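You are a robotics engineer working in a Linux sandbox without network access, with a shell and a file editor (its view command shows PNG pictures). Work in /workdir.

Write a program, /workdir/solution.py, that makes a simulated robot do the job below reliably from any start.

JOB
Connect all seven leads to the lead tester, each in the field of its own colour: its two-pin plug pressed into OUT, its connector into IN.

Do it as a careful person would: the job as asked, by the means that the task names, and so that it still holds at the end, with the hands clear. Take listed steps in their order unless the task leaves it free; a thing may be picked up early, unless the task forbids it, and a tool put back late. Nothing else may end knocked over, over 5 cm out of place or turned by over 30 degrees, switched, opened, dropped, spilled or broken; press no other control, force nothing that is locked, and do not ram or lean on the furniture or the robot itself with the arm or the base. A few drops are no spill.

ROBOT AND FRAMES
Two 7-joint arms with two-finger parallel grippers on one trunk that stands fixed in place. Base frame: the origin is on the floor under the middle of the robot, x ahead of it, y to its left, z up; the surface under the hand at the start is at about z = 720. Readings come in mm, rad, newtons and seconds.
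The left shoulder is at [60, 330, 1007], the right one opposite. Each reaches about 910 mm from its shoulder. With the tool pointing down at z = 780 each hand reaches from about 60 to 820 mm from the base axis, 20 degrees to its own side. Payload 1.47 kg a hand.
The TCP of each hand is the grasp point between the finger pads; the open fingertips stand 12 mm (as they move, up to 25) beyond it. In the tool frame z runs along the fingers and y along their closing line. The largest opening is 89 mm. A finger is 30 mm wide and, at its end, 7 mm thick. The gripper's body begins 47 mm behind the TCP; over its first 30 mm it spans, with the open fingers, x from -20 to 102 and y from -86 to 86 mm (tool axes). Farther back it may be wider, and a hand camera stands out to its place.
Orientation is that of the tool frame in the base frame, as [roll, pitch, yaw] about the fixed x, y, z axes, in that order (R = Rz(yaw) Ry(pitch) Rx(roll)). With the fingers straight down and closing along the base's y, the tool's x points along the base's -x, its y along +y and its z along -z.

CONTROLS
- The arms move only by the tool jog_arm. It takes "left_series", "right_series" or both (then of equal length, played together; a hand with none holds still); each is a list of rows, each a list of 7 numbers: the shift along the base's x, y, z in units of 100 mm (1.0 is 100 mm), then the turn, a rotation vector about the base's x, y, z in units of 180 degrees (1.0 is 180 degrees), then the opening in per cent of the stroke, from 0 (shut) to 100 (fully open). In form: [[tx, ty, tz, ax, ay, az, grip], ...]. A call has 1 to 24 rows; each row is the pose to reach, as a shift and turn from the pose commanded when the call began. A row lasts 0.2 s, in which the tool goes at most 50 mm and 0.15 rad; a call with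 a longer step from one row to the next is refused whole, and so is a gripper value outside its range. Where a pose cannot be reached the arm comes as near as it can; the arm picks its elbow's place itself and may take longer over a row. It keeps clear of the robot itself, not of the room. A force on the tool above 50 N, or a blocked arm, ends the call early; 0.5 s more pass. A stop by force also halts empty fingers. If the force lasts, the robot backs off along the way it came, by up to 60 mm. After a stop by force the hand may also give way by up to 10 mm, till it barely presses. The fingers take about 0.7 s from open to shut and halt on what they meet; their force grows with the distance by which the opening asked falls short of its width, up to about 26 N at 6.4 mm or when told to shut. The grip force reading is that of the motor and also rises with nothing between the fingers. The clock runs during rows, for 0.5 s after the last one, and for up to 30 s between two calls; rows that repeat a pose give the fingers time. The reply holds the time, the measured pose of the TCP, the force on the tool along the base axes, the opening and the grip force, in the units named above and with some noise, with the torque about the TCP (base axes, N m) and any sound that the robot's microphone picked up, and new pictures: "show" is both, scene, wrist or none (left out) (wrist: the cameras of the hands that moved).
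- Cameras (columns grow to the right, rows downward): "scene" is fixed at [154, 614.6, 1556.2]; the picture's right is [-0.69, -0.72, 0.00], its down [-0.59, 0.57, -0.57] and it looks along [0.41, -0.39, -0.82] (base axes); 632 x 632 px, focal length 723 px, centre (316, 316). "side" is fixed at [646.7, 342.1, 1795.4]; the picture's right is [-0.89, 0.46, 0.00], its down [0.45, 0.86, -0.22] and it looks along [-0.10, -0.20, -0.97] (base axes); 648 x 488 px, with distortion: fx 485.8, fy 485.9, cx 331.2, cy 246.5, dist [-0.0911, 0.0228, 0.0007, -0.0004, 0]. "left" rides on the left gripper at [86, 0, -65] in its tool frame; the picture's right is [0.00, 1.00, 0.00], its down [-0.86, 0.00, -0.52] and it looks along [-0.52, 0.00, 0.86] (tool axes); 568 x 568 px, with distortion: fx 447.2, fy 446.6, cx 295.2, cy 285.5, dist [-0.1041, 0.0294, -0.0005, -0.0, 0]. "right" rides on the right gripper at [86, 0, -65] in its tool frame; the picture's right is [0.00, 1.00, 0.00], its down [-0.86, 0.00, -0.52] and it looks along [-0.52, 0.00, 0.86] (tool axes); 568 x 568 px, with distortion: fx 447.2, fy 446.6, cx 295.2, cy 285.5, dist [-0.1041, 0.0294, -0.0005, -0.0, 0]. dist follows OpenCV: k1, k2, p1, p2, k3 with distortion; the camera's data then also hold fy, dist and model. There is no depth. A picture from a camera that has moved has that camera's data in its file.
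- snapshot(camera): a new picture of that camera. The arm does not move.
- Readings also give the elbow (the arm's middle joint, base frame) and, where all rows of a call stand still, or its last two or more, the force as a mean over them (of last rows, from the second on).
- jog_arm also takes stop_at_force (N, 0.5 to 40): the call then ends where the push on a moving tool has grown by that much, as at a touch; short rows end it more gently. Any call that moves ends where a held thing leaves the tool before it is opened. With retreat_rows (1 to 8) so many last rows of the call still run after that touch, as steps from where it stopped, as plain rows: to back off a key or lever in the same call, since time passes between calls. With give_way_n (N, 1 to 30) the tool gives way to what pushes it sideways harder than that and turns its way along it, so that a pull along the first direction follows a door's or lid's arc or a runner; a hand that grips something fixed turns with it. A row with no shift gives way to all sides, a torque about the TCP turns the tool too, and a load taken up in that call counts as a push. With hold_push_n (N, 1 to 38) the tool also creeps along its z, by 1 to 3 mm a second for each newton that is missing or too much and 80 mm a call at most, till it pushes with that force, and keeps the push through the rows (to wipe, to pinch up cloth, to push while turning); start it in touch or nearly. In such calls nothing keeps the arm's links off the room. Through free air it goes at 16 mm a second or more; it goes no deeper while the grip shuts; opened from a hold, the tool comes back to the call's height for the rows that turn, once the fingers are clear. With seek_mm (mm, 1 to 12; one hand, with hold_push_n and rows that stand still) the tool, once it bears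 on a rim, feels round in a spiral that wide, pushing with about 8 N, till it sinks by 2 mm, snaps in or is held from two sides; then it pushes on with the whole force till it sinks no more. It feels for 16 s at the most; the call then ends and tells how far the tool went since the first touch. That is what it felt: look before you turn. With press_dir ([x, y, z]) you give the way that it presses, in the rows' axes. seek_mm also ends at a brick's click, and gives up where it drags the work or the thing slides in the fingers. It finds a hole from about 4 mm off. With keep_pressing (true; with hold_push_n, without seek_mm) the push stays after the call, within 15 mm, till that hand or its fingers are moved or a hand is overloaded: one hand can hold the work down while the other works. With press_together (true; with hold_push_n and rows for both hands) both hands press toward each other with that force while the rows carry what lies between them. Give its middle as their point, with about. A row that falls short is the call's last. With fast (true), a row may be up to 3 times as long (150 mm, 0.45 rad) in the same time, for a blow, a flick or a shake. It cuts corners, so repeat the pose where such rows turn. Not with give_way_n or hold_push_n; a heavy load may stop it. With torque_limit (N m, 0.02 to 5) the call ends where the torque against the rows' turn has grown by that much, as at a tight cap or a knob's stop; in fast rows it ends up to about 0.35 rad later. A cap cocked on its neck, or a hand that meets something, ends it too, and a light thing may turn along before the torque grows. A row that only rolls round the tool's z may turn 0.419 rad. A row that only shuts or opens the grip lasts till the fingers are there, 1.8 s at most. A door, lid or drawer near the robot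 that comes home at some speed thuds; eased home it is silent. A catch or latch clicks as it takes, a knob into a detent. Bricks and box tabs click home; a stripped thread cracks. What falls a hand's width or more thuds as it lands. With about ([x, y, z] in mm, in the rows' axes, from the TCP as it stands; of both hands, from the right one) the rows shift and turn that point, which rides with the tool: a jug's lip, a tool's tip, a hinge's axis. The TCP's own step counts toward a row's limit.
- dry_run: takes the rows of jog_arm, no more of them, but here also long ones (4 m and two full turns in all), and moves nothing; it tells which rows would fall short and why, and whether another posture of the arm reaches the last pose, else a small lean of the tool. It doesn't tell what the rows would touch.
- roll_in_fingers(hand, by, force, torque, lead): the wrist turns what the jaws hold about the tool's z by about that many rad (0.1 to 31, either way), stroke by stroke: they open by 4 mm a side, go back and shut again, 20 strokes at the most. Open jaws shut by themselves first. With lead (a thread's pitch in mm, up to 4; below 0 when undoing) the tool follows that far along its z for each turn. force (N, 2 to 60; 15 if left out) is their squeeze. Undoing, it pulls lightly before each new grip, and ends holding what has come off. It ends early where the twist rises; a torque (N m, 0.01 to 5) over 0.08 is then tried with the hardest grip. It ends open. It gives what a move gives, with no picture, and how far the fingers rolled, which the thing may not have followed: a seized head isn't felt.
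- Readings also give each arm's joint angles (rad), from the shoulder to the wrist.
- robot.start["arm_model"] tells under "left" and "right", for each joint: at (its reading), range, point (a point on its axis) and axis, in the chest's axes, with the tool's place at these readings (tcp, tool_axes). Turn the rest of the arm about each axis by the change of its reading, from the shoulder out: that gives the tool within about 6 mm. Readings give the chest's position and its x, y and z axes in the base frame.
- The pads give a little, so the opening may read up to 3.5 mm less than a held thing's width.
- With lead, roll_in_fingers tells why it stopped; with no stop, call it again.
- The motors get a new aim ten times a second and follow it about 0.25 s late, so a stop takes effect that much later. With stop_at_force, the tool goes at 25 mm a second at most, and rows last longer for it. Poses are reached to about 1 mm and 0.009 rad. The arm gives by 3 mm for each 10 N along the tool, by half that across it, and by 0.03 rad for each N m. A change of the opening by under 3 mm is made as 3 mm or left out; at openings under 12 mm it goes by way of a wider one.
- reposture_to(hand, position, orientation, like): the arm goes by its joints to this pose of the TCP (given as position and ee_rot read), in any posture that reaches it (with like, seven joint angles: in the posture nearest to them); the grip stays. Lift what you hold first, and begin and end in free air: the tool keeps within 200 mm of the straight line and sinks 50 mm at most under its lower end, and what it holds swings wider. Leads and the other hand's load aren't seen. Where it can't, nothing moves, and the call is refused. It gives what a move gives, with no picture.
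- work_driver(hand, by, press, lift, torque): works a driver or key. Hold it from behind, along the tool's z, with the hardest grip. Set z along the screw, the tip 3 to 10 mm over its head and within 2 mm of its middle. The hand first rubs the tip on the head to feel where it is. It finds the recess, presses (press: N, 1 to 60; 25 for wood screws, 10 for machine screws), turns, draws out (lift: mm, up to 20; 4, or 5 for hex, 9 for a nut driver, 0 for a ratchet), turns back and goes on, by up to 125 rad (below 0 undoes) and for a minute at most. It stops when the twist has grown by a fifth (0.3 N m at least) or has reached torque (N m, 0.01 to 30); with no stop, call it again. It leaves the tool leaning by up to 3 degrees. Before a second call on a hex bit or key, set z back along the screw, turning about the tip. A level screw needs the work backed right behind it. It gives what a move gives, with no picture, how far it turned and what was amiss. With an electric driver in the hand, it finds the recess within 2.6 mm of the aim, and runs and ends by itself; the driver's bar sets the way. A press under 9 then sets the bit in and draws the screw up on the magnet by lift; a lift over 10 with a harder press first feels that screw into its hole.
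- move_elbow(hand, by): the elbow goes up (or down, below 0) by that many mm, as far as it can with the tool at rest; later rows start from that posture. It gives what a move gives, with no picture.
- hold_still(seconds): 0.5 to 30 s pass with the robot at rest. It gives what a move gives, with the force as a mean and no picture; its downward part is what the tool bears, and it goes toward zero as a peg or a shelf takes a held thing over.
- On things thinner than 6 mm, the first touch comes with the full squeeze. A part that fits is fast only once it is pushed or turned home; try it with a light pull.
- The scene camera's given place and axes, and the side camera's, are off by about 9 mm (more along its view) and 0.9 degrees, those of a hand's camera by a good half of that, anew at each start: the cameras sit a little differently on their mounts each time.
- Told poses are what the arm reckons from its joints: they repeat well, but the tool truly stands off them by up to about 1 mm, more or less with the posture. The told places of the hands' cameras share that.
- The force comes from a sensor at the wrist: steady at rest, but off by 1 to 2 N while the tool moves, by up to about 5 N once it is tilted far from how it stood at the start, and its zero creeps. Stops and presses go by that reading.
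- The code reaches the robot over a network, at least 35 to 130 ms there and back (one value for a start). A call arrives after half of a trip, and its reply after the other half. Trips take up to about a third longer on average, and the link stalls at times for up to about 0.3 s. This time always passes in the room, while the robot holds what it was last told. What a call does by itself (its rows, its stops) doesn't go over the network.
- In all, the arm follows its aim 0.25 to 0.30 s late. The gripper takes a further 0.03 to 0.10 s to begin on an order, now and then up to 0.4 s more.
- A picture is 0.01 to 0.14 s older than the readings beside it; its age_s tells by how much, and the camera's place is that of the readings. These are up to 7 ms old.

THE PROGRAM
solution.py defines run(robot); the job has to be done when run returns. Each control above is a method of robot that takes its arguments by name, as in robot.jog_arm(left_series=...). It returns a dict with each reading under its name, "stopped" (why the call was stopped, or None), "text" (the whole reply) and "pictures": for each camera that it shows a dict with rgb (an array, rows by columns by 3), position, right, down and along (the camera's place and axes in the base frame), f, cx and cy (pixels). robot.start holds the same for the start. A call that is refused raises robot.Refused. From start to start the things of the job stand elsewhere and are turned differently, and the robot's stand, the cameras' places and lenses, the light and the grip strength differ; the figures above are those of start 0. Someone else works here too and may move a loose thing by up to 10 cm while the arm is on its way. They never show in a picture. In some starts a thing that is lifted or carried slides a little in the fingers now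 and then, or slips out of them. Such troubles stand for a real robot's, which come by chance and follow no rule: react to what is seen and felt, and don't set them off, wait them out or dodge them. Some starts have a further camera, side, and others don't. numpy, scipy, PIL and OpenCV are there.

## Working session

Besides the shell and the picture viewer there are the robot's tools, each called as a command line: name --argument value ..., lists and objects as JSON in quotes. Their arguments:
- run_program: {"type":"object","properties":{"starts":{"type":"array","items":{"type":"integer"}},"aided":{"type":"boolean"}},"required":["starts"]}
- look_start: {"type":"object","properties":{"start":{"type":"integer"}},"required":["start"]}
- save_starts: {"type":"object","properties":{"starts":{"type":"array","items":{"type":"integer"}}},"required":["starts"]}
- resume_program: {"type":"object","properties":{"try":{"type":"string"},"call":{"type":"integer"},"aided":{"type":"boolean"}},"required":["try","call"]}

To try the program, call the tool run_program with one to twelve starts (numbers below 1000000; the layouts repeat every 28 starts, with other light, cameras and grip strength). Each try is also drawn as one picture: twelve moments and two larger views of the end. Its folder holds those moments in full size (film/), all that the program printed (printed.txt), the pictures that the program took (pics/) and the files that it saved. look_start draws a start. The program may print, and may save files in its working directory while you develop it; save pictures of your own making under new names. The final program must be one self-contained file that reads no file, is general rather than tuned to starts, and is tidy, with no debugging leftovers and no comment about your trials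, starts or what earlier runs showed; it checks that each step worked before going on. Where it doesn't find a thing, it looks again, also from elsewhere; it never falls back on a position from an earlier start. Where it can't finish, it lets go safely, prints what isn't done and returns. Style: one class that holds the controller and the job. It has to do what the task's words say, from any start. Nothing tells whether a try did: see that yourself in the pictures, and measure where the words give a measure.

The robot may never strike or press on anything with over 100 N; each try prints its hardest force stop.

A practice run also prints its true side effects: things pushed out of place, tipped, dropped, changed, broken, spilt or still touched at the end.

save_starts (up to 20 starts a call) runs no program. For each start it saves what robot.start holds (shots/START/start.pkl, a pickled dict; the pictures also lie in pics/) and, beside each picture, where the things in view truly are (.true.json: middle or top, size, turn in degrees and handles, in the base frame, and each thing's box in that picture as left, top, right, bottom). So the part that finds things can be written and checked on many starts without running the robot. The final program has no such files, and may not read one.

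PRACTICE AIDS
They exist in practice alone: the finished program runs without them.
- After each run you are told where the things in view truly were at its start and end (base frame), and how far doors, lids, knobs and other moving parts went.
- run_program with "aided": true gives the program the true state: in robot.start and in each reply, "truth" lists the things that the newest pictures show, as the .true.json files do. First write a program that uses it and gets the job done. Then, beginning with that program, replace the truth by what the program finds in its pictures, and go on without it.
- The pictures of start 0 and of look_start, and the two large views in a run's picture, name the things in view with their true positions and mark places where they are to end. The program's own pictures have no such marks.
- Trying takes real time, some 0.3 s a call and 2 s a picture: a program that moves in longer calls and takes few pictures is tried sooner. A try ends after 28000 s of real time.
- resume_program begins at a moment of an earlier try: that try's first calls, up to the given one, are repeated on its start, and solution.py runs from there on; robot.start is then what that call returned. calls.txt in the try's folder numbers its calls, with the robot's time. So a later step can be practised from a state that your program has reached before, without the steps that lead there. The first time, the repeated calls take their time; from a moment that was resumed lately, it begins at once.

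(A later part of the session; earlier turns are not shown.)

```bash
cd /workdir; sed -n 430,840p src/h_job.py
```

```text
        """A plan that takes a loose end so that it can be seated, where the other end is held or seated; or None."""
        for plan in self.picks(end, True) if end in self.loose and (self.held or end[1] == 'connector') else ():
            lifted = shifted(plan['pick'], 70 * Z)
            if self.held:
                routes = [[lifted]]
            else:
                over = upright(self.tester, *end, TIP[end[1]] + 110) @ plan['grip']
                routes = [[lifted, shifted(over, self.tester[:3, :3] @ (-60, y, 0))] for y in (-150, -70, 0)]
            whole = plan['cost'] < 12 and plan['hand'] not in self.held and self.completed(plan, routes)
            if whole:
                return whole
        return None

    def plan(self, colour):
        ends = self.free_ends(colour)
        return self.plan_lifting(colour) if len(ends) == 2 else self.plan_seating(ends[0])

    # ------------------------------------------------------------ taking up and putting down

    def aim(self, plan):
        """Looks at an end once more from over it; returns the pose for gripping it."""
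        hand, end = plan['hand'], plan['end']
        self.visit(hand, way_in(plan['pick'], 70), plan['legs'])
        before = self.loose.pop(end)
        self.guesses[end[0]] = before[:3, 3]
        earlier, view = self.recent.pop(end, []), self.look(hand)
        sights = self.sights([view] + earlier, end[0])
        fit = fit_anyhow(sights, end[1], before[:3, 3]) if earlier else fit_part(sights, end[1], before[:3, 3], 'lying')
        part = min(fit['pose'], rolled(fit['pose'], 180), key=lambda part: distance(part, before)[1])
        least = 0.1 if is_near(part, before, 4, 0.12) else 0.35
        if min(fit['likeness'], likeness(sights_of(sights[:1], part[:3, 3]), end[1], part) + 0.15) < least:
            self.loose.pop(mate_of(end), None)
            raise Setback('it is not where it was')
        pick = part @ inverse(before) @ plan['pick']
        pick = shifted(pick, Z * max(TABLE + 1 - lowest(hand_at(pick, plan['width'])), 0))
        if not is_near(part, before, 8, 0.35) or room_for_fingers(pick, plan['width'], packed(self.solids(None))) < -0.5:
            self.loose.pop(mate_of(end), None)
            self.look_closely(end[0], part[:3, 3])
            raise Setback('it does not lie as it seemed to')
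        return pick

    def shut(self, hold):
        """Shuts the fingers; returns by how much they stay wider than the end that they should hold."""
        self.go(hold['hand'], opening=0)
        return self.gap(hold['hand']) - hold['width']

    def grip(self, hold):
        error = self.shut(hold)
        if not -2 < error < 8:
            raise Setback('the fingers have not got it')
        self.held[hold['hand']] = dict(hold, seating=hold['seating'] and error < 1.5)

    def take(self, plan):
        """Takes a loose end and carries it along the plan's route."""
        hand, pick = plan['hand'], self.aim(plan)
        self.loose.pop(mate_of(plan['end']), None)
        self.failed_picks.append(pick)
        self.go(hand, way_in(pick, 25), opening=plan['width'] + 14, step=15)
        self.go(hand, pick, stop_at_force=8)
        self.grip(plan)
        self.failed_picks.pop()
        self.go(hand, *plan['route'], step=30)
        if not self.may_keep(plan):
            self.set_down(hand)

    def pull_out(self, end):
        """Takes a seated end out again, to start its lead afresh."""
        for hand in sorted(HANDS, key=lambda hand: self.role_cost(hand, end)):
            hold = self.air_holds(hand, end)[0]
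            home, solids = upright(self.tester, *end, SEATED[end[1]]) @ hold['grip'], packed(self.room)
            for route in self.offering_routes(hold, home):
                if self.visit(hand, home @ pose(-110 * Z), [([home] + route, hold['width'] + 14, solids)]):
                    self.loose.pop(mate_of(end), None)
                    self.go(hand, home @ pose(-70 * Z), opening=hold['width'] + 12, step=15)
                    self.go(hand, home, stop_at_force=12)
                    self.grip(hold)
                    self.seated.discard(end)
                    self.go(hand, route[0], step=5)
                    return self.go(hand, *route[1:], step=30)
        raise Setback('the hands cannot get at it')

    def withdraw(self, hand):
        """Opens the fingers a little, draws them off what they held, and lifts the hand clear."""
        self.held.pop(hand, None)
        self.move(hand, opening=min(self.gap(hand) + 9, OPEN))
        self.move(hand, self.tool(hand) @ pose(-55 * Z), step=20)
        tool = self.tool(hand)
        aside = (-40, SIDE[hand] * 70 * (other(hand) in self.held), max(TABLE + 260 - tool[2, 3], 0))
        self.run_any(hand, [[pose(tool[:3, 3] + aside, facing(heading))] for heading in (yaw_of(tool), INWARD[hand])])
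        self.move(hand, opening=OPEN)

    def set_down(self, hand):
        """Lowers a held end till it touches, lets go of it and looks how it lies."""
        self.move(hand, shifted(self.tool(hand), -30 * Z), step=10, stop_at_force=3)
        colour = self.held[hand]['end'][0]
        self.guesses[colour] = self.held_part(hand)[:3, 3]
        self.withdraw(hand)
        self.look_closely(colour, self.guesses[colour])

    def put_down(self, hand):
        """Lays a held end on the table in front of the tester. A hand with the other end goes down beside it."""
        hold, mate, side = self.held[hand], other(hand), SIDE[hand]
        if mate in self.held:
            self.come_abreast()
            rows = self.free_rows(side * 110 + np.array([40, 100, -20, 160]), (-40, 0, 40))
            for down, apart in itertools.product(self.laying_poses(hold, rows, side, (2.85, 2.5, 2.2), 45), (215, 250)):
                beside = pose(self.in_front(down[1, 3] - side * apart, 100) - 20 * X, facing(INWARD[mate]))
                halfway = pose(down[:3, 3] + 150 * Z, facing((unwound(hand, yaw_of(down)) + INWARD[hand]) / 2))
                if self.run_together([{hand: tool, mate: shifted(beside, up * Z)}
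                                      for tool, up in ((halfway, 80), (shifted(down, 90 * Z), 40), (down, 0))]):
                    break
            else:
                raise Setback('the hands cannot lay it down')
        else:
            self.park(mate)
            self.run_any(hand, self.laying_routes(hold, self.tool(hand)), step=30, stop_at_force=15)
        self.set_down(hand)

    # ------------------------------------------------------------ taking an end that hangs

    def wait_till_still(self, hand):
        """Waits until nothing swings in the picture of a hand's camera."""
        for _ in range(12):
            pictures = [self.picture(hand)['rgb']]
            for seconds in (0.5, 0.7):
                self.now = self.robot.hold_still(seconds=seconds)
                pictures.append(self.picture(hand)['rgb'])
                if differ(pictures[0], pictures[-1]):
                    break
            else:
                return
            self.now = self.robot.hold_still(seconds=6)

    def see_hanging(self, hand, end):
        """The pose of the end that hangs from the other hand, and the sights that show it."""
        holder, place = other(hand), self.hanging_place(other(hand))
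        for shift in (0 * X, (-30, -SIDE[holder] * 50, -10), (0, SIDE[holder] * 100, 0)):
            self.run_any(holder, [[shifted(self.tool(holder), shift)]] if any(shift) else [], step=12)
            if any(self.visit(hand, looking_at(place, unit(np.array([slope, 0, -1])), reach, np.pi + SIDE[hand] * 0.4))
                   for slope, reach in ((0.9, 300), (1.2, 320), (1.7, 320), (2.4, 300))):
                self.wait_till_still(holder)
                sights = self.sights([self.look(holder), self.look(hand)], end[0], hanging=True)
                for stance in ('hanging', 'any'):
                    for fit in best_fits(sights, [end[1]], box_points(110, 130, -50, 110, 5) + place, 2, stance):
                        if fit['likeness'] > 0.3 and fit['pose'][2, 3] > TABLE + 35:
                            return polished(sights, end[1], fit['pose']), sights
        raise Setback('its hanging end is not in sight')

    def catching(self, hand, end, part):
        """The hold with which a hand can take a hanging end, and that end's pose with the face to take it by; or None."""
        wide, near = (packed(self.solids(hand) + [block(pose(apply(part, -45 * X)), -x, x, -y, y, 0, 260)])
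                      for x, y in ((30, 50), (5, 5)))
        for hold, face in itertools.product(self.air_holds(hand, end), (part, rolled(part, 180))):
            way = [face @ hold['grip'] @ pose(-back * Z) for back in (130, 60, 0)]
            legs = [(way[:1], OPEN, wide), (way[1:], hold['width'] + 30, near),
                    ([self.beside(hand, 130)], hold['width'], packed(self.solids(hand)))]
            if -0.5 < SIDE[hand] * bearing(way[0]) < 0.22 and rehearse(self.chains[hand], self.joints(hand), legs) is not None:
                return hold, face
        return None

    def present(self, hand, end, part):
        """Moves the holding hand so that the hanging end comes to its place, turned so that this hand can take it."""
        holder, place, angles = other(hand), self.hanging_place(other(hand)), []
        for hold, face in itertools.product(self.air_holds(hand, end)[:3], (part, rolled(part, 180))):
            change = (-SIDE[hand] * 0.15 - bearing(face @ hold['grip']) + np.pi) % (2 * np.pi) - np.pi
            if self.catching(hand, end, pose(place, turn(Z * change) @ part[:3, :3])):
                angles += [change, change - np.sign(change) * 2 * np.pi]
        routes = [orbit(self.tool(holder), part[:3, 3], angle, place - part[:3, 3])
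                  for angle in sorted(angles, key=abs) if abs(angle) < 4]
        if not self.run_any(holder, routes, step=12, swing=0.1):
            self.park(hand)
            if not self.run_any(holder, routes, step=12, swing=0.1):
                raise Setback('its hanging end cannot be got at')

    def close_in(self, hold, part, sights):
        """Looks once more at a hanging end from close by, and grips it. Where it sits askew, the hand turns round it."""
        hand, (colour, kind) = hold['hand'], hold['end']
        self.go(hand, part @ hold['grip'] @ pose(-130 * Z))
        part = polished(sights + self.sights([self.look(hand)], colour, hanging=True), kind, part)
        self.go(hand, part @ hold['grip'] @ pose(-60 * Z), opening=hold['width'] + 30)
        self.go(hand, part @ hold['grip'], step=20)
        for skew in (16, -16):
            if not 1.5 < self.shut(hold) < 8:
                break
            self.go(hand, opening=hold['width'] + 14)
            self.run_any(hand, [[rolled(part, skew) @ hold['grip']]], swing=0.06, rest=5)
        self.grip(hold)

    def catch(self, hand):
        """Takes the end that hangs from the other hand."""
        holder = other(hand)
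        end = mate_of(self.held[holder]['end'])
        self.loose.pop(end, None)
        if self.tool(holder)[2, 3] < HANGING - 120:
            self.park(hand)
            if not self.run_any(holder, self.offering_routes(self.held[holder], self.tool(holder)), step=30):
                raise Setback('the hand cannot lift it')
        self.straighten(holder)
        for _ in range(4):
            part, sights = self.see_hanging(hand, end)
            found = self.catching(hand, end, part)
            if found:
                return self.close_in(*found, sights)
            self.present(hand, end, part)
        raise Setback('its hanging end cannot be got at')

    # ------------------------------------------------------------ seating the ends

    def holder(self, kind):
        return next(hand for hand, hold in self.held.items() if hold['end'][1] == kind)

    def over_socket(self, hand, x, y, z):
        """The tool pose that holds an end upright, its tip at a place (tester's axes) from its socket."""
        hold = self.held[hand]
        return shifted(upright(self.tester, *hold['end'], TIP[hold['end'][1]]) @ hold['grip'], self.tester[:3, :3] @ (x, y, z))

    def tip_height(self, hand):
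        return (self.tool(hand) - self.over_socket(hand, 0, 0, 0))[2, 3]

    def come_abreast(self):
        """Brings both hands side by side in front of the tester, their cameras toward the robot.

        The upper hand turns first, while the cord hangs straight and cannot wind round its fingers."""
        lower, upper = sorted(HANDS, key=lambda hand: self.tool(hand)[2, 3])
        top, bottom = self.tool(upper), self.tool(lower)
        for lift, x, y in ((0, 45, 35), (50, 45, 35), (0, 80, 50), (50, 80, 90)):
            above = shifted(top, np.append((bottom - top)[:2, 3] + (x, SIDE[upper] * y), lift - x / 3))
            turning = orbit(above, above[:3, 3], INWARD[upper] - unwound(upper, yaw_of(top)), -15 * Z)
            stages = [{lower: shifted(bottom, lift * Z), upper: tool} for tool in [above] + turning]
            stages.append({lower: self.beside(lower, 130), upper: self.beside(upper, 330)})
            if self.run_together(stages * bool((top - bottom)[2, 3] > 200) + [{hand: self.beside(hand, 210) for hand in HANDS}]):
                self.straighten(lower)
                return self.straighten(upper)
        raise Setback('the hands are in each other\'s way')

    def gather(self):
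        """Brings the plug before its field, and the connector to where it waits."""
        hand, waiting = self.holder('plug'), self.holder('connector')
        end = self.held[hand]['end']
        self.come_abreast()
        self.check_tester()
        front, low, over, near, home = (self.over_socket(hand, *place) for place in
                                        ((-70, 0, 60), (-70, 0, 7), (0, 0, 45), (0, 0, 7), (0, 0, -15)))
        above = in_reach(self.chains[hand], pose(front[:3, 3] + (-10, 0, 60), facing(INWARD[hand])))
        for (x, y), (change, lean) in itertools.product(WAITING_PLACES[end[0] != FIELDS[0]:], ((0, 0), (0.6, 0), (0, -0.35))):
            wait = pose(apply(self.tester, socket_place(*end) + (x, SIDE[waiting] * y, 160)),
                        facing(INWARD[waiting] + SIDE[waiting] * change, lean))
            if (self.run_together([{hand: above, waiting: wait}])
                    and self.run_any(hand, [[front, low, near], [over, near]], *GENTLE, beyond=[home])):
                return
        raise Setback('the hands cannot bring it to its field')

    def check_tester(self):
        """Looks whether the tester still stands where it was, and follows it if it has been moved."""
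        views = [self.look(hand) for hand in HANDS]
        found, match = find_tester(views)
        if match > 0.3 and not is_near(found, self.tester, 8, 0.05):
            tracks = [track for view in views for track in [track_tester(view, found, 14.0)] if track]
            for found, _, _ in sorted(tracks, key=lambda track: len(track[1]))[-1:]:
                self.tester = flat_pose(*found[:2, 3], self.tester[2, 3], yaw_of(found))

    def carry(self, hand, *places, **options):
        """Takes the tip of a held end through places by its socket; a hand with the other end goes along."""
        shifts = [(self.over_socket(hand, *place) - self.tool(hand))[:3, 3] for place in places]
        self.drive(list(self.held), [[shifted(self.tool(one), by) for one in self.held] for by in shifts], 15, **options)

    def plough(self, hand, furrow):
        """Pushes cords off the socket with the tip of the held end, along places (x, y) just over the panel."""
        self.carry(hand, (0, 0, 45), (*furrow[0], 45), (*furrow[0], 8), stop_at_force=10)
        self.move(hand, self.over_socket(hand, *furrow[0], -3), step=2, stop_at_force=2)
        height = min(self.tip_height(hand) + 2.5, 4)
        for place in furrow:
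            self.carry(hand, (*place, height), stop_at_force=6)

    def shift_grip(self, hand):
        """Takes a half seated end anew, a little higher and squarely over its socket."""
        hold, height = self.held[hand], self.tip_height(hand)
        self.go(hand, opening=hold['width'] + 8)
        self.go(hand, self.over_socket(hand, 3, 0, height + 3.5), step=4)
        self.grip(dict(hold, grip=inverse(upright(self.tester, *hold['end'], TIP[hold['end'][1]] + height)) @ self.tool(hand)))

    def press_in(self, hand):
        """Feels for the socket, presses the held end home and lets go of it."""
        self.look(hand)
        shifted_grip = False
        for reach, furrow in TRIES:
            if furrow:
                self.plough(hand, furrow)
            self.go(hand, self.over_socket(hand, 0, 0, reach + 1), step=20)
            self.move(hand, rest=1, hold_push_n=28, press_dir=[0, 0, -1], seek_mm=reach)
            if 'heard: snap' not in self.now['text'] and self.tip_height(hand) < -9:
                if not shifted_grip:
                    self.shift_grip(hand)
                    shifted_grip = True
                self.move(hand, rest=9, hold_push_n=36, press_dir=[0, 0, -1])
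            if 'heard: snap' in self.now['text']:
                self.seated.add(self.held[hand]['end'])
                return self.withdraw(hand)
            self.go(hand, shifted(self.tool(hand), 24 * Z), step=8)
        self.go(hand, self.over_socket(hand, -40, 0, 70))
        self.held[hand]['seating'] = False
        raise Setback('it does not go in')

    def seat_plug(self):
        hand = self.holder('plug')
        self.gather()
        self.press_in(hand)
        self.park(hand)

    def seat_connector(self):
        hand = self.holder('connector')
        side = 50 * np.clip(apply(inverse(self.over_socket(hand, 0, 0, 0)), self.tool(hand)[:3, 3])[1] / 50, -1, 1)
        ways = [((-20, side, 65), (-30, 0, 7), (0, 0, 7)), ((0, side / 2, 65), (0, 0, 7)), ((0, 0, 65), (0, 0, 7))]
        if self.run_any(hand, [[self.over_socket(hand, *place) for place in way] for way in ways], *GENTLE,
                        beyond=[self.over_socket(hand, 0, 0, -12)]):
            self.press_in(hand)
        else:
            self.held[hand]['seating'] = False

    # ------------------------------------------------------------ the whole job

    def take_up(self, colour):
        plan = self.plan(colour)
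        if not (plan and self.may_keep(plan)) and not all(end in self.loose for end in self.free_ends(colour)):
            self.locate(colour)
            plan = self.plan(colour)
        ends = self.free_ends(colour)
        if plan:
            self.take(plan)
        elif len(ends) == 1:
            self.pull_out(mate_of(ends[0]))
        else:
            raise Setback('the hands cannot get at it' if any(end in self.loose for end in ends) else 'it is not in sight')

    def advance(self, colour):
        """Does the next step for a lead."""
        self.note_slips()
        unfit = [hand for hand, hold in self.held.items() if not hold['seating']]
        if not self.held:
            self.take_up(colour)
        elif len(self.free_ends(colour)) == 1:
            self.put_down(*unfit) if unfit else self.seat_connector()
        elif len(self.held) == 1:
            (hand, hold), = self.held.items()
            plan = self.plan_seating(mate_of(hold['end']))
            self.put_down(hand) if not self.may_keep(hold) else self.take(plan) if plan else self.catch(other(hand))
        else:
            unfit = [hand for hand in unfit if self.air_holds(hand, self.held[hand]['end'])[0]['seating']]
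            self.put_down(unfit[0]) if unfit else self.seat_plug()

    def note_slips(self):
        """Forgets what has slipped from the fingers, and draws the empty hands back."""
        for hand in HANDS:
            if hand in self.held and self.gap(hand) < self.held[hand]['width'] - 5:
                self.guesses[self.held.pop(hand)['end'][0]] = self.tool(hand)[:3, 3]
            if hand not in self.held and self.openings[hand] < OPEN:
                self.withdraw(hand)

    def let_go(self):
        """Puts down what the hands hold."""
        self.note_slips()
        for hand in sorted(self.held, key=lambda hand: self.tool(hand)[2, 3]):
            if not self.attempt(self.put_down, hand) and hand in self.held:
                self.set_down(hand)

    def attempt(self, step, *arguments):
        """Runs a step; False, with the reason printed, where it meets a setback."""
        try:
            step(*arguments)
        except (Setback, self.robot.Refused) as setback:
            print(*arguments, 'setback:', setback)
            return False
        return True

    def connect(self, colour):
        """Works at a lead till it is connected. After two setbacks in a row it starts afresh, after six it gives up."""
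        outcomes = []
        while self.free_ends(colour) and outcomes.count(False) < 6 and len(outcomes) < 30:
            outcomes.append(self.attempt(self.advance, colour) if self.tester_known else self.attempt(self.take_stock))
            if outcomes[-2:] == [False, False]:
                self.attempt(self.let_go)
        any(self.attempt(self.let_go) for _ in range(3))

    def inspect(self):
        """Looks over the tester; ends whose socket shows empty no longer count as seated."""
        for hand in HANDS:
            for x in (0.35, 0.0):
                view = self.view_of(hand, apply(self.tester, (-28, SIDE[hand] * 70, 0)), self.tester[:3, :3] @ (x, 0, -1), 340)
                for index in see_openings(view, self.tester, 2.5)[0] if view else ():
                    self.seated.discard((FIELDS[index // 3], 'connector' if index % 3 == 2 else 'plug'))

    def undone(self):
        return [end for colour in FIELDS for end in self.free_ends(colour)]

    def run(self):
        for _ in range(3):
            for colour in FIELDS:
                self.connect(colour)
            if self.tester_known and self.attempt(self.inspect) and not self.undone():
                break
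        for hand in HANDS:
            self.attempt(self.park, hand)
        print('Not done: ' + ', '.join(map(' '.join, self.undone())) if self.undone() else 'All seven leads are connected.')


def run(robot):
    LeadJob(robot).run()
```

```bash
cd /workdir; cat src/d_parts.py src/e_see.py; cat dev/full.py dev/mk.sh dev/xdev.py
```

```text
# ---------------------------------------------------------------- the ends of a lead
# A part's frame: x toward its tip, y along its width. Each piece of it is a tube of sections
# (x, half width, half thickness) with a squareness, a sideways offset and a material.

PIN = [(9.5, 2, 2), (25.5, 2, 2), (27, 1, 1)]
BARREL = [(11.5, 4, 4), (26, 4, 4)]
CORD = ([(-42, 2.2, 2.2), (-27, 2.2, 2.2)], 2, 0, 'plastic')
PIECES = {
    'plug': [([(-27, 9.6, 7.5), (-23, 8.8, 7.5), (-18.5, 8.9, 7.5), (-11.5, 13.4, 7.5), (9.5, 14, 7.5)], 12, 0, 'plastic'),
             (PIN, 2, -PIN_OFFSET, 'brass'), (PIN, 2, PIN_OFFSET, 'brass'), CORD],
    'connector': [([(-26, 3.3, 3.3), (-15, 4.6, 4.6), (-15, 9, 5.5), (-13, 10.5, 7), (10, 10.5, 7), (11.5, 9, 5.5)],
                   5, 0, 'plastic'), (BARREL, 2, -4, 'plastic'), (BARREL, 2, 4, 'plastic'), CORD]}
TIP = {'plug': 27.0, 'connector': 26.0}
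WIDTH = {'plug': 28.0, 'connector': 21.0}
LYING = {'plug': 7.5, 'connector': 7.0}


def even_points(line, step):
    """A polyline resampled in even steps of at most step."""
    along = np.append(0, np.cumsum(np.linalg.norm(np.diff(line, axis=0), axis=1)))
    at = np.linspace(0, along[-1], max(int(np.ceil(along[-1] / step)), 4) + 1)
    return np.stack([np.interp(at, along, column) for column in np.transpose(line)], 1)


def tube(sections, squareness, offset, step):
    """Middles and outward area vectors of the facets of a closed tube."""
    sections = np.array([(sections[0][0], 0, 0), *sections, (sections[-1][0], 0, 0)], float)
    angle = np.linspace(0, 2 * np.pi, 97)
    ring = np.stack([np.cos(angle), np.sin(angle)], 1)
    size = sections[:, 1:].max(0)
    ring = even_points(size * ring / np.linalg.norm(ring, squareness, axis=1, keepdims=True), step) / size
    profile = np.vstack([even_points(part, step)[k:] for k, part in ((0, sections[:2]), (1, sections[1:-1]),
                                                                     (1, sections[-2:]))])
    mesh = np.concatenate([np.repeat(profile[:, None, :1], len(ring), 1), profile[:, None, 1:] * ring], -1)
    a, b, c, d = mesh[:-1, :-1], mesh[:-1, 1:], mesh[1:, 1:], mesh[1:, :-1]
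    return ((a + b + c + d) / 4 + Y * offset).reshape(-1, 3), np.cross(c - a, d - b).reshape(-1, 3) / 2


def part_skin(kind, step):
    """Facets of a part: middles, area vectors, and whether each is of brass."""
    tubes = [tube(sections, squareness, offset, step) for sections, squareness, offset, _ in PIECES[kind]]
    brass = [np.full(len(points), piece[3] == 'brass') for (points, _), piece in zip(tubes, PIECES[kind])]
    return np.vstack([t[0] for t in tubes]), np.vstack([t[1] for t in tubes]), np.concatenate(brass)


SKINS = {kind: (part_skin(kind, 4.5), part_skin(kind, 2.0)) for kind in PIECES}
BLOCKS = {kind: [tube(*piece[:3], 3.0)[0] for piece in pieces] for kind, pieces in PIECES.items()}


def part_blocks(kind, part):
    """The pieces of a part at a pose, each as a set of points in the base frame."""
    return [apply(part, points) for points in BLOCKS[kind]]


# ---------------------------------------------------------------- seeing the leads
# Colours are taken relative to the bare table beside them: mean contrast() and the spread of its brightness.

TABLE_TINT = np.array([-0.45, -0.10, -0.01])
TINTS = {'grey': (-0.05, 0.10, 0.08, 0.20), 'green': (-0.45, -0.42, -0.08, 0.22), 'brown': (-0.55, 0.36, -0.22, 0.22),
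         'blue': (-0.21, -0.25, 0.70, 0.22), 'white': (0.52, 0.08, 0.05, 0.16), 'red': (-0.37, 1.00, -0.46, 0.22),
         'black': (-0.85, 0.09, 0.08, 0.20), 'brass': (0.0, 0.24, -0.48, 0.35),
         'table': (0.0, 0.0, 0.0, 0.14), 'shadow': (-0.38, 0.0, 0.0, 0.22), 'sunlit': (0.35, 0.03, -0.07, 0.22),
         'casing': (-0.35, -0.16, 0.30, 0.30)}
DAYLIGHT = np.array([0.0, -0.022, 0.06])
# What a lead's plastic may pass for in a sheen or in shade, and how much that counts for it: where a lead of that
# other colour may be, and where none can be.
KIN = {'black': {'grey': (0.4, 0.9)}, 'grey': {'white': (0.1, 0.5), 'black': (-0.2, 0.5)}, 'white': {'grey': (0.2, 0.9)},
       'brown': {'red': (0.1, 0.5), 'black': (-0.2, 0.0)}, 'red': {'brown': (0.2, 0.5)}, 'green': {}, 'blue': {}}


def panel_white(view, tester):
    """Samples of contrast() on the plain rim of the tester's top."""
    pixels = project(view['pose'], apply(tester, grid(-79, 28, -120, 120, 1)[::107, ::48]))
    return list(sample(contrast(view['rgb']), pixels)[open_sight(view, pixels)])


def cast_on_tester(view, tester):
    """For each pixel the depth at which it meets the tester (huge if it misses), and that point in its frame."""
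    camera = (inverse(tester) @ view['pose']).astype(np.float32)
    rays = cv2.transform(RAYS, camera[:3, :3])
    rays[rays == 0] = 1e-9
    low, high = ((np.float32(corner) - camera[:3, 3]) / rays for corner in
                 ((TESTER_NEAR - 1, -TESTER_END - 1, -TESTER_HEIGHT), (TESTER_FAR + 1, TESTER_END + 1, 0)))
    enter, leave = np.minimum(low, high).max(-1), np.maximum(low, high).min(-1)
    depth = np.where((enter < leave) & (enter > 0), enter, np.float32(9999))
    return depth, camera[:3, 3] + rays * depth[..., None]


def table_shade(colours, bare, white):
    """The colour that the table has, or would have, at each pixel."""
    small, bare = (cv2.resize(a, None, fx=0.125, fy=0.125, interpolation=cv2.INTER_AREA)
                   for a in (colours, bare.astype(np.float32)))
    shade = np.zeros_like(small) + (white + TABLE_TINT).astype(np.float32)
    for blur, spread in ((14, (0.5, 0.06, 0.1)), (7, (0.3, 0.04, 0.07)), (4, (0.18, 0.03, 0.05))):
        weight = (bare * np.exp(-0.5 * (((small - shade) / spread) ** 2).sum(-1))).astype(np.float32)[..., None]
        shade = ((cv2.GaussianBlur(small * weight, (0, 0), blur) + 0.01 * shade)
                 / (cv2.GaussianBlur(weight, (0, 0), blur)[..., None] + 0.01))
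    return cv2.resize(shade, (SIZE, SIZE))


def unlikeness(tint, name):
    """Squared distance of each pixel's tint from a material's, in units of its spread."""
    *mean, spread = TINTS[name]
    hue = np.array([0, mean[1], mean[2]])
    cover = (np.diag([spread, 0.025, 0.03]) ** 2 + np.diag([0, 1, 1]) * (0.08 ** 2 * hue @ hue)
             + 0.05 * np.outer(hue, hue) + np.outer(DAYLIGHT, DAYLIGHT))
    whiten = np.linalg.cholesky(np.linalg.inv(cover)).T
    return cv2.transform(cv2.transform(tint, np.c_[whiten, -whiten @ mean]) ** 2, np.ones((1, 3)))


def classify(view, tester, white):
    """Adds to a view each pixel's material, how sure that is, and where the tester shows."""
    smooth = cv2.GaussianBlur(view['rgb'].astype(np.float32), (0, 0), 0.9)
    colours = contrast(smooth)
    view['depth'], view['hit'] = cast_on_tester(view, tester)
    tint = colours - table_shade(colours, (view['blind'] == 0) & (view['depth'] > 9000), white)
    apart = {name: unlikeness(tint, name) for name in TINTS}
    apart['white'] -= np.clip((smooth[..., 1] - 205) / 3, 0, 8) * (tint[..., 0] > 0.15)
    table = np.stack([*apart.values(), np.full((SIZE, SIZE), 14, np.float32)])
    best, second = np.partition(table, 1, axis=0)[:2]
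    view['evidence'] = {name: np.clip((np.where(apart[name] == best, second, best) - apart[name]) * 20, -100, 100)
                        .astype(np.int8) for name in (*FIELDS, 'brass')}
    view['bare'] = ((np.minimum(np.minimum(apart['table'], apart['shadow']), apart['sunlit']) == best)
                    & (colours[..., 1] < white[1]))
    return view


def sight(view, colour, known=(), absent=()):
    """Two maps from -1 to 1 (0: can't tell): does a pixel show this lead's plastic, and does it show brass?

    Known parts, given as (kind, pose), are blanked out; absent are the colours of leads that cannot be there."""
    plastic, brass = (view['evidence'][name].astype(np.float32) / 100 for name in (colour, 'brass'))
    brass = np.maximum(brass, np.minimum(plastic, -0.01))
    for name, worth in KIN[colour].items():
        plastic = np.where(view['evidence'][name] > -20, np.maximum(plastic, worth[name in absent]), plastic)
    alike = np.abs(view['hit'][..., 1] - socket_place(colour, 'plug')[1]) < 24
    if colour in ('white', 'grey'):
        alike = cv2.dilate((panel_picture(view['hit']).min(-1) > 140).astype(np.uint8), np.ones((5, 5), np.uint8)) > 0
    alike &= (view['depth'] < 9000) & (view['hit'][..., 2] > -4)
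    maps = np.stack([np.where(alike, np.minimum(plastic, 0.1), plastic), brass], -1)
    for kind, part in known:
        maps[cv2.dilate(covered(view, *part_blocks(kind, part)), np.ones((5, 5), np.uint8)) > 0] = -0.3
    maps[view['blind'] > 0] = 0
    return {'view': view, 'maps': maps, 'matrix': LENS @ inverse(view['pose'])[:3], 'eye': view['pose'][:3, 3]}


def sights_of(sights, place):
    """The sights that show a place, less the pixels in which the tester stands before it."""
    out = []
    for s in sights:
        u, v, depth = s['matrix'] @ np.append(place, 1)
        if depth > 40 and -15 < min(u, v) / depth and max(u, v) / depth < SIZE + 15:
            out.append(dict(s, maps=s['maps'] * (s['view']['depth'] > depth - 25)[..., None], scale=FOCUS / depth))
    return out


def softened(sights, blur):
    return [dict(s, maps=cv2.GaussianBlur(s['maps'], (0, 0), blur * s['scale'])) for s in sights]


def look_up(maps, homogeneous):
    depth = np.maximum(homogeneous[..., 2, :], 1.0)
    return cv2.remap(maps, homogeneous[..., 0, :] / depth, homogeneous[..., 1, :] / depth, cv2.INTER_LINEAR)


def pose_scores(sights, skin, poses):
    """The evidence (mm2) within the part's outline, summed over the sights, for each of many poses."""
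    points, areas, brass = skin
    corners = np.vstack([points.T, np.ones(len(points))]).astype(np.float32)
    facets = np.vstack([areas.T, -(points * areas).sum(1)]).astype(np.float32)
    total = np.zeros(len(poses))
    for s in sights:
        eye = np.einsum('nji,nj->ni', poses[:, :3, :3], s['eye'] - poses[:, :3, 3])
        shown = np.maximum(np.c_[eye, np.ones(len(eye))].astype(np.float32) @ facets, 0)
        values = look_up(s['maps'], ((s['matrix'] @ poses).astype(np.float32).reshape(-1, 4) @ corners)
                         .reshape(len(poses), 3, -1))
        total += (shown * np.where(brass, 1.5 * values[..., 1], values[..., 0])).sum(1) / np.linalg.norm(eye, axis=1)
    bottom = (poses[:, 2].astype(np.float32) @ corners).min(1)
    return total - 8.0 * len(sights) * np.maximum(TABLE - 1 - bottom, 0) ** 2


def many_moves(sixes):
    out = np.tile(np.eye(4), (len(sixes), 1, 1))
    out[:, :3, :3], out[:, :3, 3] = Rotation.from_rotvec(sixes[:, 3:]).as_matrix(), sixes[:, :3]
    return out


def climb(sights, skin, part, spread, rounds, count, stiffness=0.0):
    """Score and pose of the best fit near a pose, by a random search that narrows; spread is in the part's frame."""
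    random = np.random.default_rng(0)
    mean, shape = np.zeros(6), np.eye(6)
    for _ in range(rounds):
        half = random.standard_normal((count // 2, 6)) @ np.linalg.cholesky(shape).T
        tries = mean + np.vstack([half, -half])
        scores = pose_scores(sights, skin, part @ many_moves(tries * spread)) - stiffness * (tries ** 2).sum(1)
        best = tries[np.argsort(-scores)[:count // 6]]
        shape = 0.3 * shape + 0.7 * (best - mean).T @ (best - mean) / len(best) + 1e-6 * np.eye(6)
        mean = best.mean(0)
    part = part @ small_move(mean * spread)
    return pose_scores(sights, skin, part[None])[0], part


def outline(view, kind, part):
    """Masks of a part's plastic and brass in a view, and each pixel's distance from them."""
    blocks = list(zip(part_blocks(kind, part), PIECES[kind]))
    body, pins = (covered(view, *(points for points, piece in blocks if piece[3] == made_of)) > 0
                  for made_of in ('plastic', 'brass'))
    return body, pins, cv2.distanceTransform((~(body | pins)).astype(np.uint8), cv2.DIST_L2, 3)


def likeness(sights, kind, part):
    """How well a pose explains the pictures: up to 1, high where the outline is filled and stands free."""
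    sums, counts = np.zeros(3), np.zeros(3)
    for s in sights:
        body, pins, away = outline(s['view'], kind, part)
        ring = (away > 1.5 * s['scale']) & (away < 5 * s['scale'])
        for k, values in enumerate((s['maps'][body, 0], -s['maps'][ring, 0], s['maps'][pins & ~body, 1])):
            sums[k] += values.sum()
            counts[k] += np.count_nonzero(values)
    fill, free, pins = sums / (counts + 30)
    return min(fill, fill / 2 + free - 0.5) + (0.4 * min(pins - 0.3, 0) if kind == 'plug' else 0)


def adapted(s, kind, part):
    """A sight in which the plastic near a part is told from the rest by the colours inside and around its outline."""
    (body, _, away), free = outline(s['view'], kind, part), s['view']['blind'] == 0
    inside = (cv2.distanceTransform(body.astype(np.uint8), cv2.DIST_L2, 3) > 1.5 * s['scale']) & free
    zone = (away < 9 * s['scale']) & free
    ring = zone & (away > 2.5 * s['scale'])
    if min(inside.sum(), ring.sum()) < 40:
        return s
    colours = cv2.transform(cv2.GaussianBlur(s['view']['rgb'].astype(np.float32), (0, 0), 0.8),
                            np.array([(1, 1, 1), (9, -9, 0), (-4, -4, 8)]) / 36)
    near, far = (cKDTree(known[::max(len(known) // 400, 1)]).query(colours[zone], k=[20])[0][:, 0] + 0.4
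                 for known in (colours[inside], colours[ring]))
    maps = s['maps'].copy()
    maps[zone, 0] = np.clip(2 * (far - near) / (far + near), -1, 1)
    return dict(s, maps=maps)


def polished(sights, kind, part):
    """A part's pose, fitted more finely by the colours that it has just here."""
    for _ in range(2):
        own = [adapted(s, kind, part) for s in sights_of(sights, part[:3, 3])]
        _, part = climb(softened(own, 0.6), SKINS[kind][1], part, np.array((1, 1, 1, 0.15, 0.06, 0.06)), 9, 72)
    return part


def lumps(sights, places, count):
    """Those of the places at which the sights show a lump of the lead's colour."""
    votes, seen = np.zeros(len(places)), np.zeros(len(places))
    corners = np.pad(np.vstack([places.T, np.ones(len(places))]), ((0, 0), (0, -len(places) % 1000)), mode='edge')
    for s in sights:
        known = (s['maps'][..., 0] != 0).astype(np.float32)
        scale = FOCUS / max(1.2 * (s['eye'][2] - TABLE), 180)
        inner, outer = (cv2.GaussianBlur(s['maps'][..., 0] + known, (0, 0), 5.5 * scale),
                        cv2.blur(s['maps'][..., 0] + known, (int(90 * scale),) * 2))
        at = (s['matrix'] @ corners).astype(np.float32)
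        lump, known, depth = look_up(np.stack([inner - outer, known, s['view']['depth']], -1),
                                     at.reshape(3, -1, 1000).swapaxes(0, 1)).reshape(-1, 3)[:len(places)].T
        known = known * (depth > at[2, :len(places)] - 5)
        votes += lump * known
        seen += known
    votes, found = votes / (seen + 0.7), []
    while len(found) < count and votes.max() > 0.15:
        found.append(places[np.argmax(votes)])
        votes[np.linalg.norm(places - found[-1], axis=1) < 24] = 0
    return found


def fit_part(sights, kind, place, stance):
    """The best pose of a part near a place: 'lying' flat on the table, 'hanging' by its cord, or turned in 'any' way."""
    sights, lying = sights_of(sights, place), stance == 'lying'
    freedom = np.array([1, 1, 0, 0, 0, 1]) if lying else np.ones(6)
    sixes = np.c_[np.random.default_rng(0).normal(0, 3, (1200, 3)), Rotation.random(1200, random_state=0).as_rotvec()]
    if lying:
        place, sixes[:, 5] = np.append(place[:2], TABLE + LYING[kind]), np.linspace(0, 2 * np.pi, len(sixes))
    seeds = pose(place) @ many_moves(sixes[::4 if lying else 1] * freedom) @ pose(X * 4)
    if stance == 'hanging':
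        seeds = pose(place, turn(Y * np.pi / 2)) @ many_moves(sixes * (2.5, 1.5, 1.5, 1, 0.3, 0.3))
    soft = softened(sights, 2.0)
    seeds = list(seeds[np.argsort(-pose_scores(soft, SKINS[kind][0], seeds))[:3 if lying else 9]])
    seeds += [] if stance == 'hanging' else [part @ pose(-8 * X, turn(Z * np.pi)) for part in seeds[:2]]
    fits = [climb(soft, SKINS[kind][0], part, freedom * (3, 3, 3, 0.4, 0.2, 0.2), 5, 60) for part in seeds]
    seeds = [part for _, part in sorted(fits, key=lambda fit: -fit[0])[:2 if lying else 3]]
    seeds += [] if lying else [rolled(seeds[0], degrees) for degrees in (45, 90, 135)]
    sharp = softened(sights, 0.8)
    score, part = max((climb(sharp, SKINS[kind][1], part, freedom * (1, 1, 1, 0.15, 0.06, 0.06), 5 if lying else 9, 72)
                       for part in seeds), key=lambda fit: fit[0])
    return {'pose': part, 'score': score, 'likeness': likeness(sights, kind, part)}


def fit_anyhow(sights, kind, place):
    """The best pose of a part near a place; it is taken to lie flat unless another pose fits clearly better."""
    flat, free = (fit_part(sights, kind, place, stance) for stance in ('lying', 'any'))
    return flat if flat['score'] > 0.95 * free['score'] else free


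def best_fits(sights, kinds, room, count, stance=None):
    """Fits of some kinds of end to the lumps that the sights show among some places, the likeliest first."""
    fits = [dict(fit_part(sights, kind, lump, stance) if stance else fit_anyhow(sights, kind, lump), kind=kind)
            for lump in lumps(sights, room[room[:, 2] > TABLE + 4], count) for kind in kinds]
    return sorted((fit for fit in fits if fit['likeness'] > 0.15), key=lambda fit: -fit['likeness'])


def differ(first, second):
    """Has anything moved between two pictures of a camera at rest?"""
    change = cv2.GaussianBlur(np.log((first + 20.0) / (second + 20.0)), (0, 0), 2)
    return (np.abs(change - change.mean((0, 1))).max(-1) > 0.2).sum() > 25
_con=LeadJob.connect
def connect(s,colour):
    todo=s.free_ends(colour); _con(s,colour)
    if todo: scene(s)
LeadJob.connect=connect
def run(robot):
    j=LeadJob(Spy(robot))
    try:
        for c in FIELDS: j.connect(c)
        j.attempt(j.inspect)
        for h in HANDS: j.attempt(j.park,h)
    except Exception: log(traceback.format_exc())
    keep(j); log('END',j.undone())
cat src/[a-m]*.py dev/xdev.py $1 > solution.py

import time,pickle,builtins,traceback,os
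_log=open('log.txt','w')
np.set_printoptions(precision=1,suppress=True,linewidth=250)
def log(*a): builtins.print(*a,file=_log,flush=True)
def P(T): return f"{T[:3,3]} x={np.round(T[:3,0]*100).astype(int)} z={np.round(T[:3,2]*100).astype(int)}"
def brief(a):
    if isinstance(a,np.ndarray) and a.shape==(4,4): return '<'+P(a)+'>'
    if isinstance(a,dict):
        if 'likeness' in a: return f"fit(like={a['likeness']:.2f} score={a['score']:.0f} {P(a['pose'])})"
        return 'view' if 'rgb' in a else a['hand']+str(a.get('end','')) if 'pick' not in a else 'plan('+a['hand']+' '+a['end'][1]+('' if a['seating'] else '~')+' pick '+P(a['pick'])+' grip '+P(a['grip'])+f" w={a['width']} cost={a['cost']:.1f}"+(' place '+str(a['place']) if 'place' in a else '')+')'
    if isinstance(a,(list,tuple)):
        if len(a) and isinstance(a[0],dict) and 'rgb' in a[0]: return f'{len(a)}views'
        if len(a) and isinstance(a[0],tuple) and len(a[0])==3 and isinstance(a[0][0],list): return 'legs'
        return '('+','.join(map(brief,a))+')'
    if isinstance(a,float): return f'{a:.2f}'
    if isinstance(a,np.ndarray) and a.size>20: return 'array'
    return str(a)
class Spy:
    def __init__(s,robot,n=0): s.r=robot; s.n=n; s.start=robot.start; s.Refused=robot.Refused; s.truth={}; s.t0=time.time()
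    def __getattr__(s,name):
        def call(**kw):
            t=time.time(); s.n+=1
            try: r=getattr(s.r,name)(**kw)
            except s.r.Refused as e: log(f'#{s.n} {name} REFUSED {e}'); raise
            if r.get('truth'): s.truth={x['name']:x for x in r['truth']}
            h=kw.get('hand') or ('left' if 'left_series' in kw else 'right' if 'right_series' in kw else None)
            if name=='hold_still' and kw['seconds']>2: log(f"    #{s.n} hold t={r['time_s']:.0f} real={time.time()-t:.1f}")
            if h and name!='dry_run':
                extra=[l for l in r['text'].split('\n') if not l.startswith(('left','right','chest','time_s'))]
                log(f"    #{s.n} {name[:3]} {h[0]} n={len(kw.get(h+'_series',[]))} t={r['time_s']:.0f} real={time.time()-t:.1f}/{time.time()-s.t0:.0f} p={r[h+'_position']} F={r[h+'_ft_force']} gap={r[h+'_finger_gap']} q={r[h+'_joint angles']}",*extra)
            return r
        return call
def traced(cls,*names):
    for name in names:
        def wrap(f,name=name):
            def g(s,*a,**k):
                log(f'>{name}',*map(brief,a)); t=time.time()
                try: r=f(s,*a,**k)
                except Setback as e: log(f'<{name} SETBACK {e}'); raise
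                if r is not None: log(f'<{name}',brief(r),f'[{time.time()-t:.1f}s]')
                return r
            return g
        if hasattr(cls,name): setattr(cls,name,wrap(getattr(cls,name)))
_look=LeadJob.look
def look(s,hand):
    v=_look(s,hand); n=s.robot.n
    pickle.dump({**{k:v[k] for k in ('rgb','outside','told','pose','hand','tool','gap')},'truth':list(s.robot.truth.values()),'tester':s.tester,'white':s.whites.get(hand)},open(f'v{n:03d}_{hand[0]}.pkl','wb'))
    c=getattr(s,'_colour',None)
    log(f'    #{n} look {hand}',*[f"{k}:{t['centre']} yaw {t['yaw']} tilt {t.get('tilt')}" for k in ('plug','connector') for t in [s.robot.truth.get(f'{c} lead {k}')] if t],*[f"inhand {h[0]} {np.round(apply(inverse(s.held_part(h)),t['centre']))}" for h,o in s.held.items() for t in [s.robot.truth.get('%s lead %s'%o['end'])] if t])
    return v
LeadJob.look=look
SKIP=('robot','now','chains','recent')
def keep(s): pickle.dump({k:v for k,v in vars(s).items() if k not in SKIP},open(f'state{s.robot.n:03d}.pkl','wb')); log(f'STATE {s.robot.n}')
_put=LeadJob.advance
def advance(s,colour):
    s._colour=colour; keep(s); return _put(s,colour)
LeadJob.advance=advance
_bf=best_fits
def best_fits(*a):
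    r=_bf(*a); log('      fits',len(a[0]),a[4:],*[f['kind'][0]+brief(f) for f in r[:2]]); return r
_pol=polished
def polished(*a):
    r=_pol(*a); log('      polished',len(a[0]),P(r)); return r
exec(open('/workdir/dev/trace.py').read())
def resumed(robot,d,n):
    j=LeadJob(Spy(robot,n)); vars(j).update(pickle.load(open(f'/workdir/runs/{d}/state{n:03d}.pkl','rb')))
    j.recent={}; j.chains={h:arm_chain(pickle.load(open(f"/workdir/shots/{int(d.split('start')[1])%28}/start.pkl",'rb')) if 'arm_model' not in robot.start else robot.start,h) for h in HANDS}
    return j
def stock(j):
    log('tester',P(j.tester),{h:brief(m) for h,m in j.mounts.items()})
    for e,p in j.loose.items(): log(e,P(p))
def print(*a): log('PRINT',*a); builtins.print(*a)
def scene(j,cam='scene'):
    r=j.robot.snapshot(camera=cam)['pictures'][cam]['rgb']; pickle.dump({'rgb':cv2.resize(r,(640,640))},open(f'v{j.robot.n:03d}_s.pkl','wb'))
```

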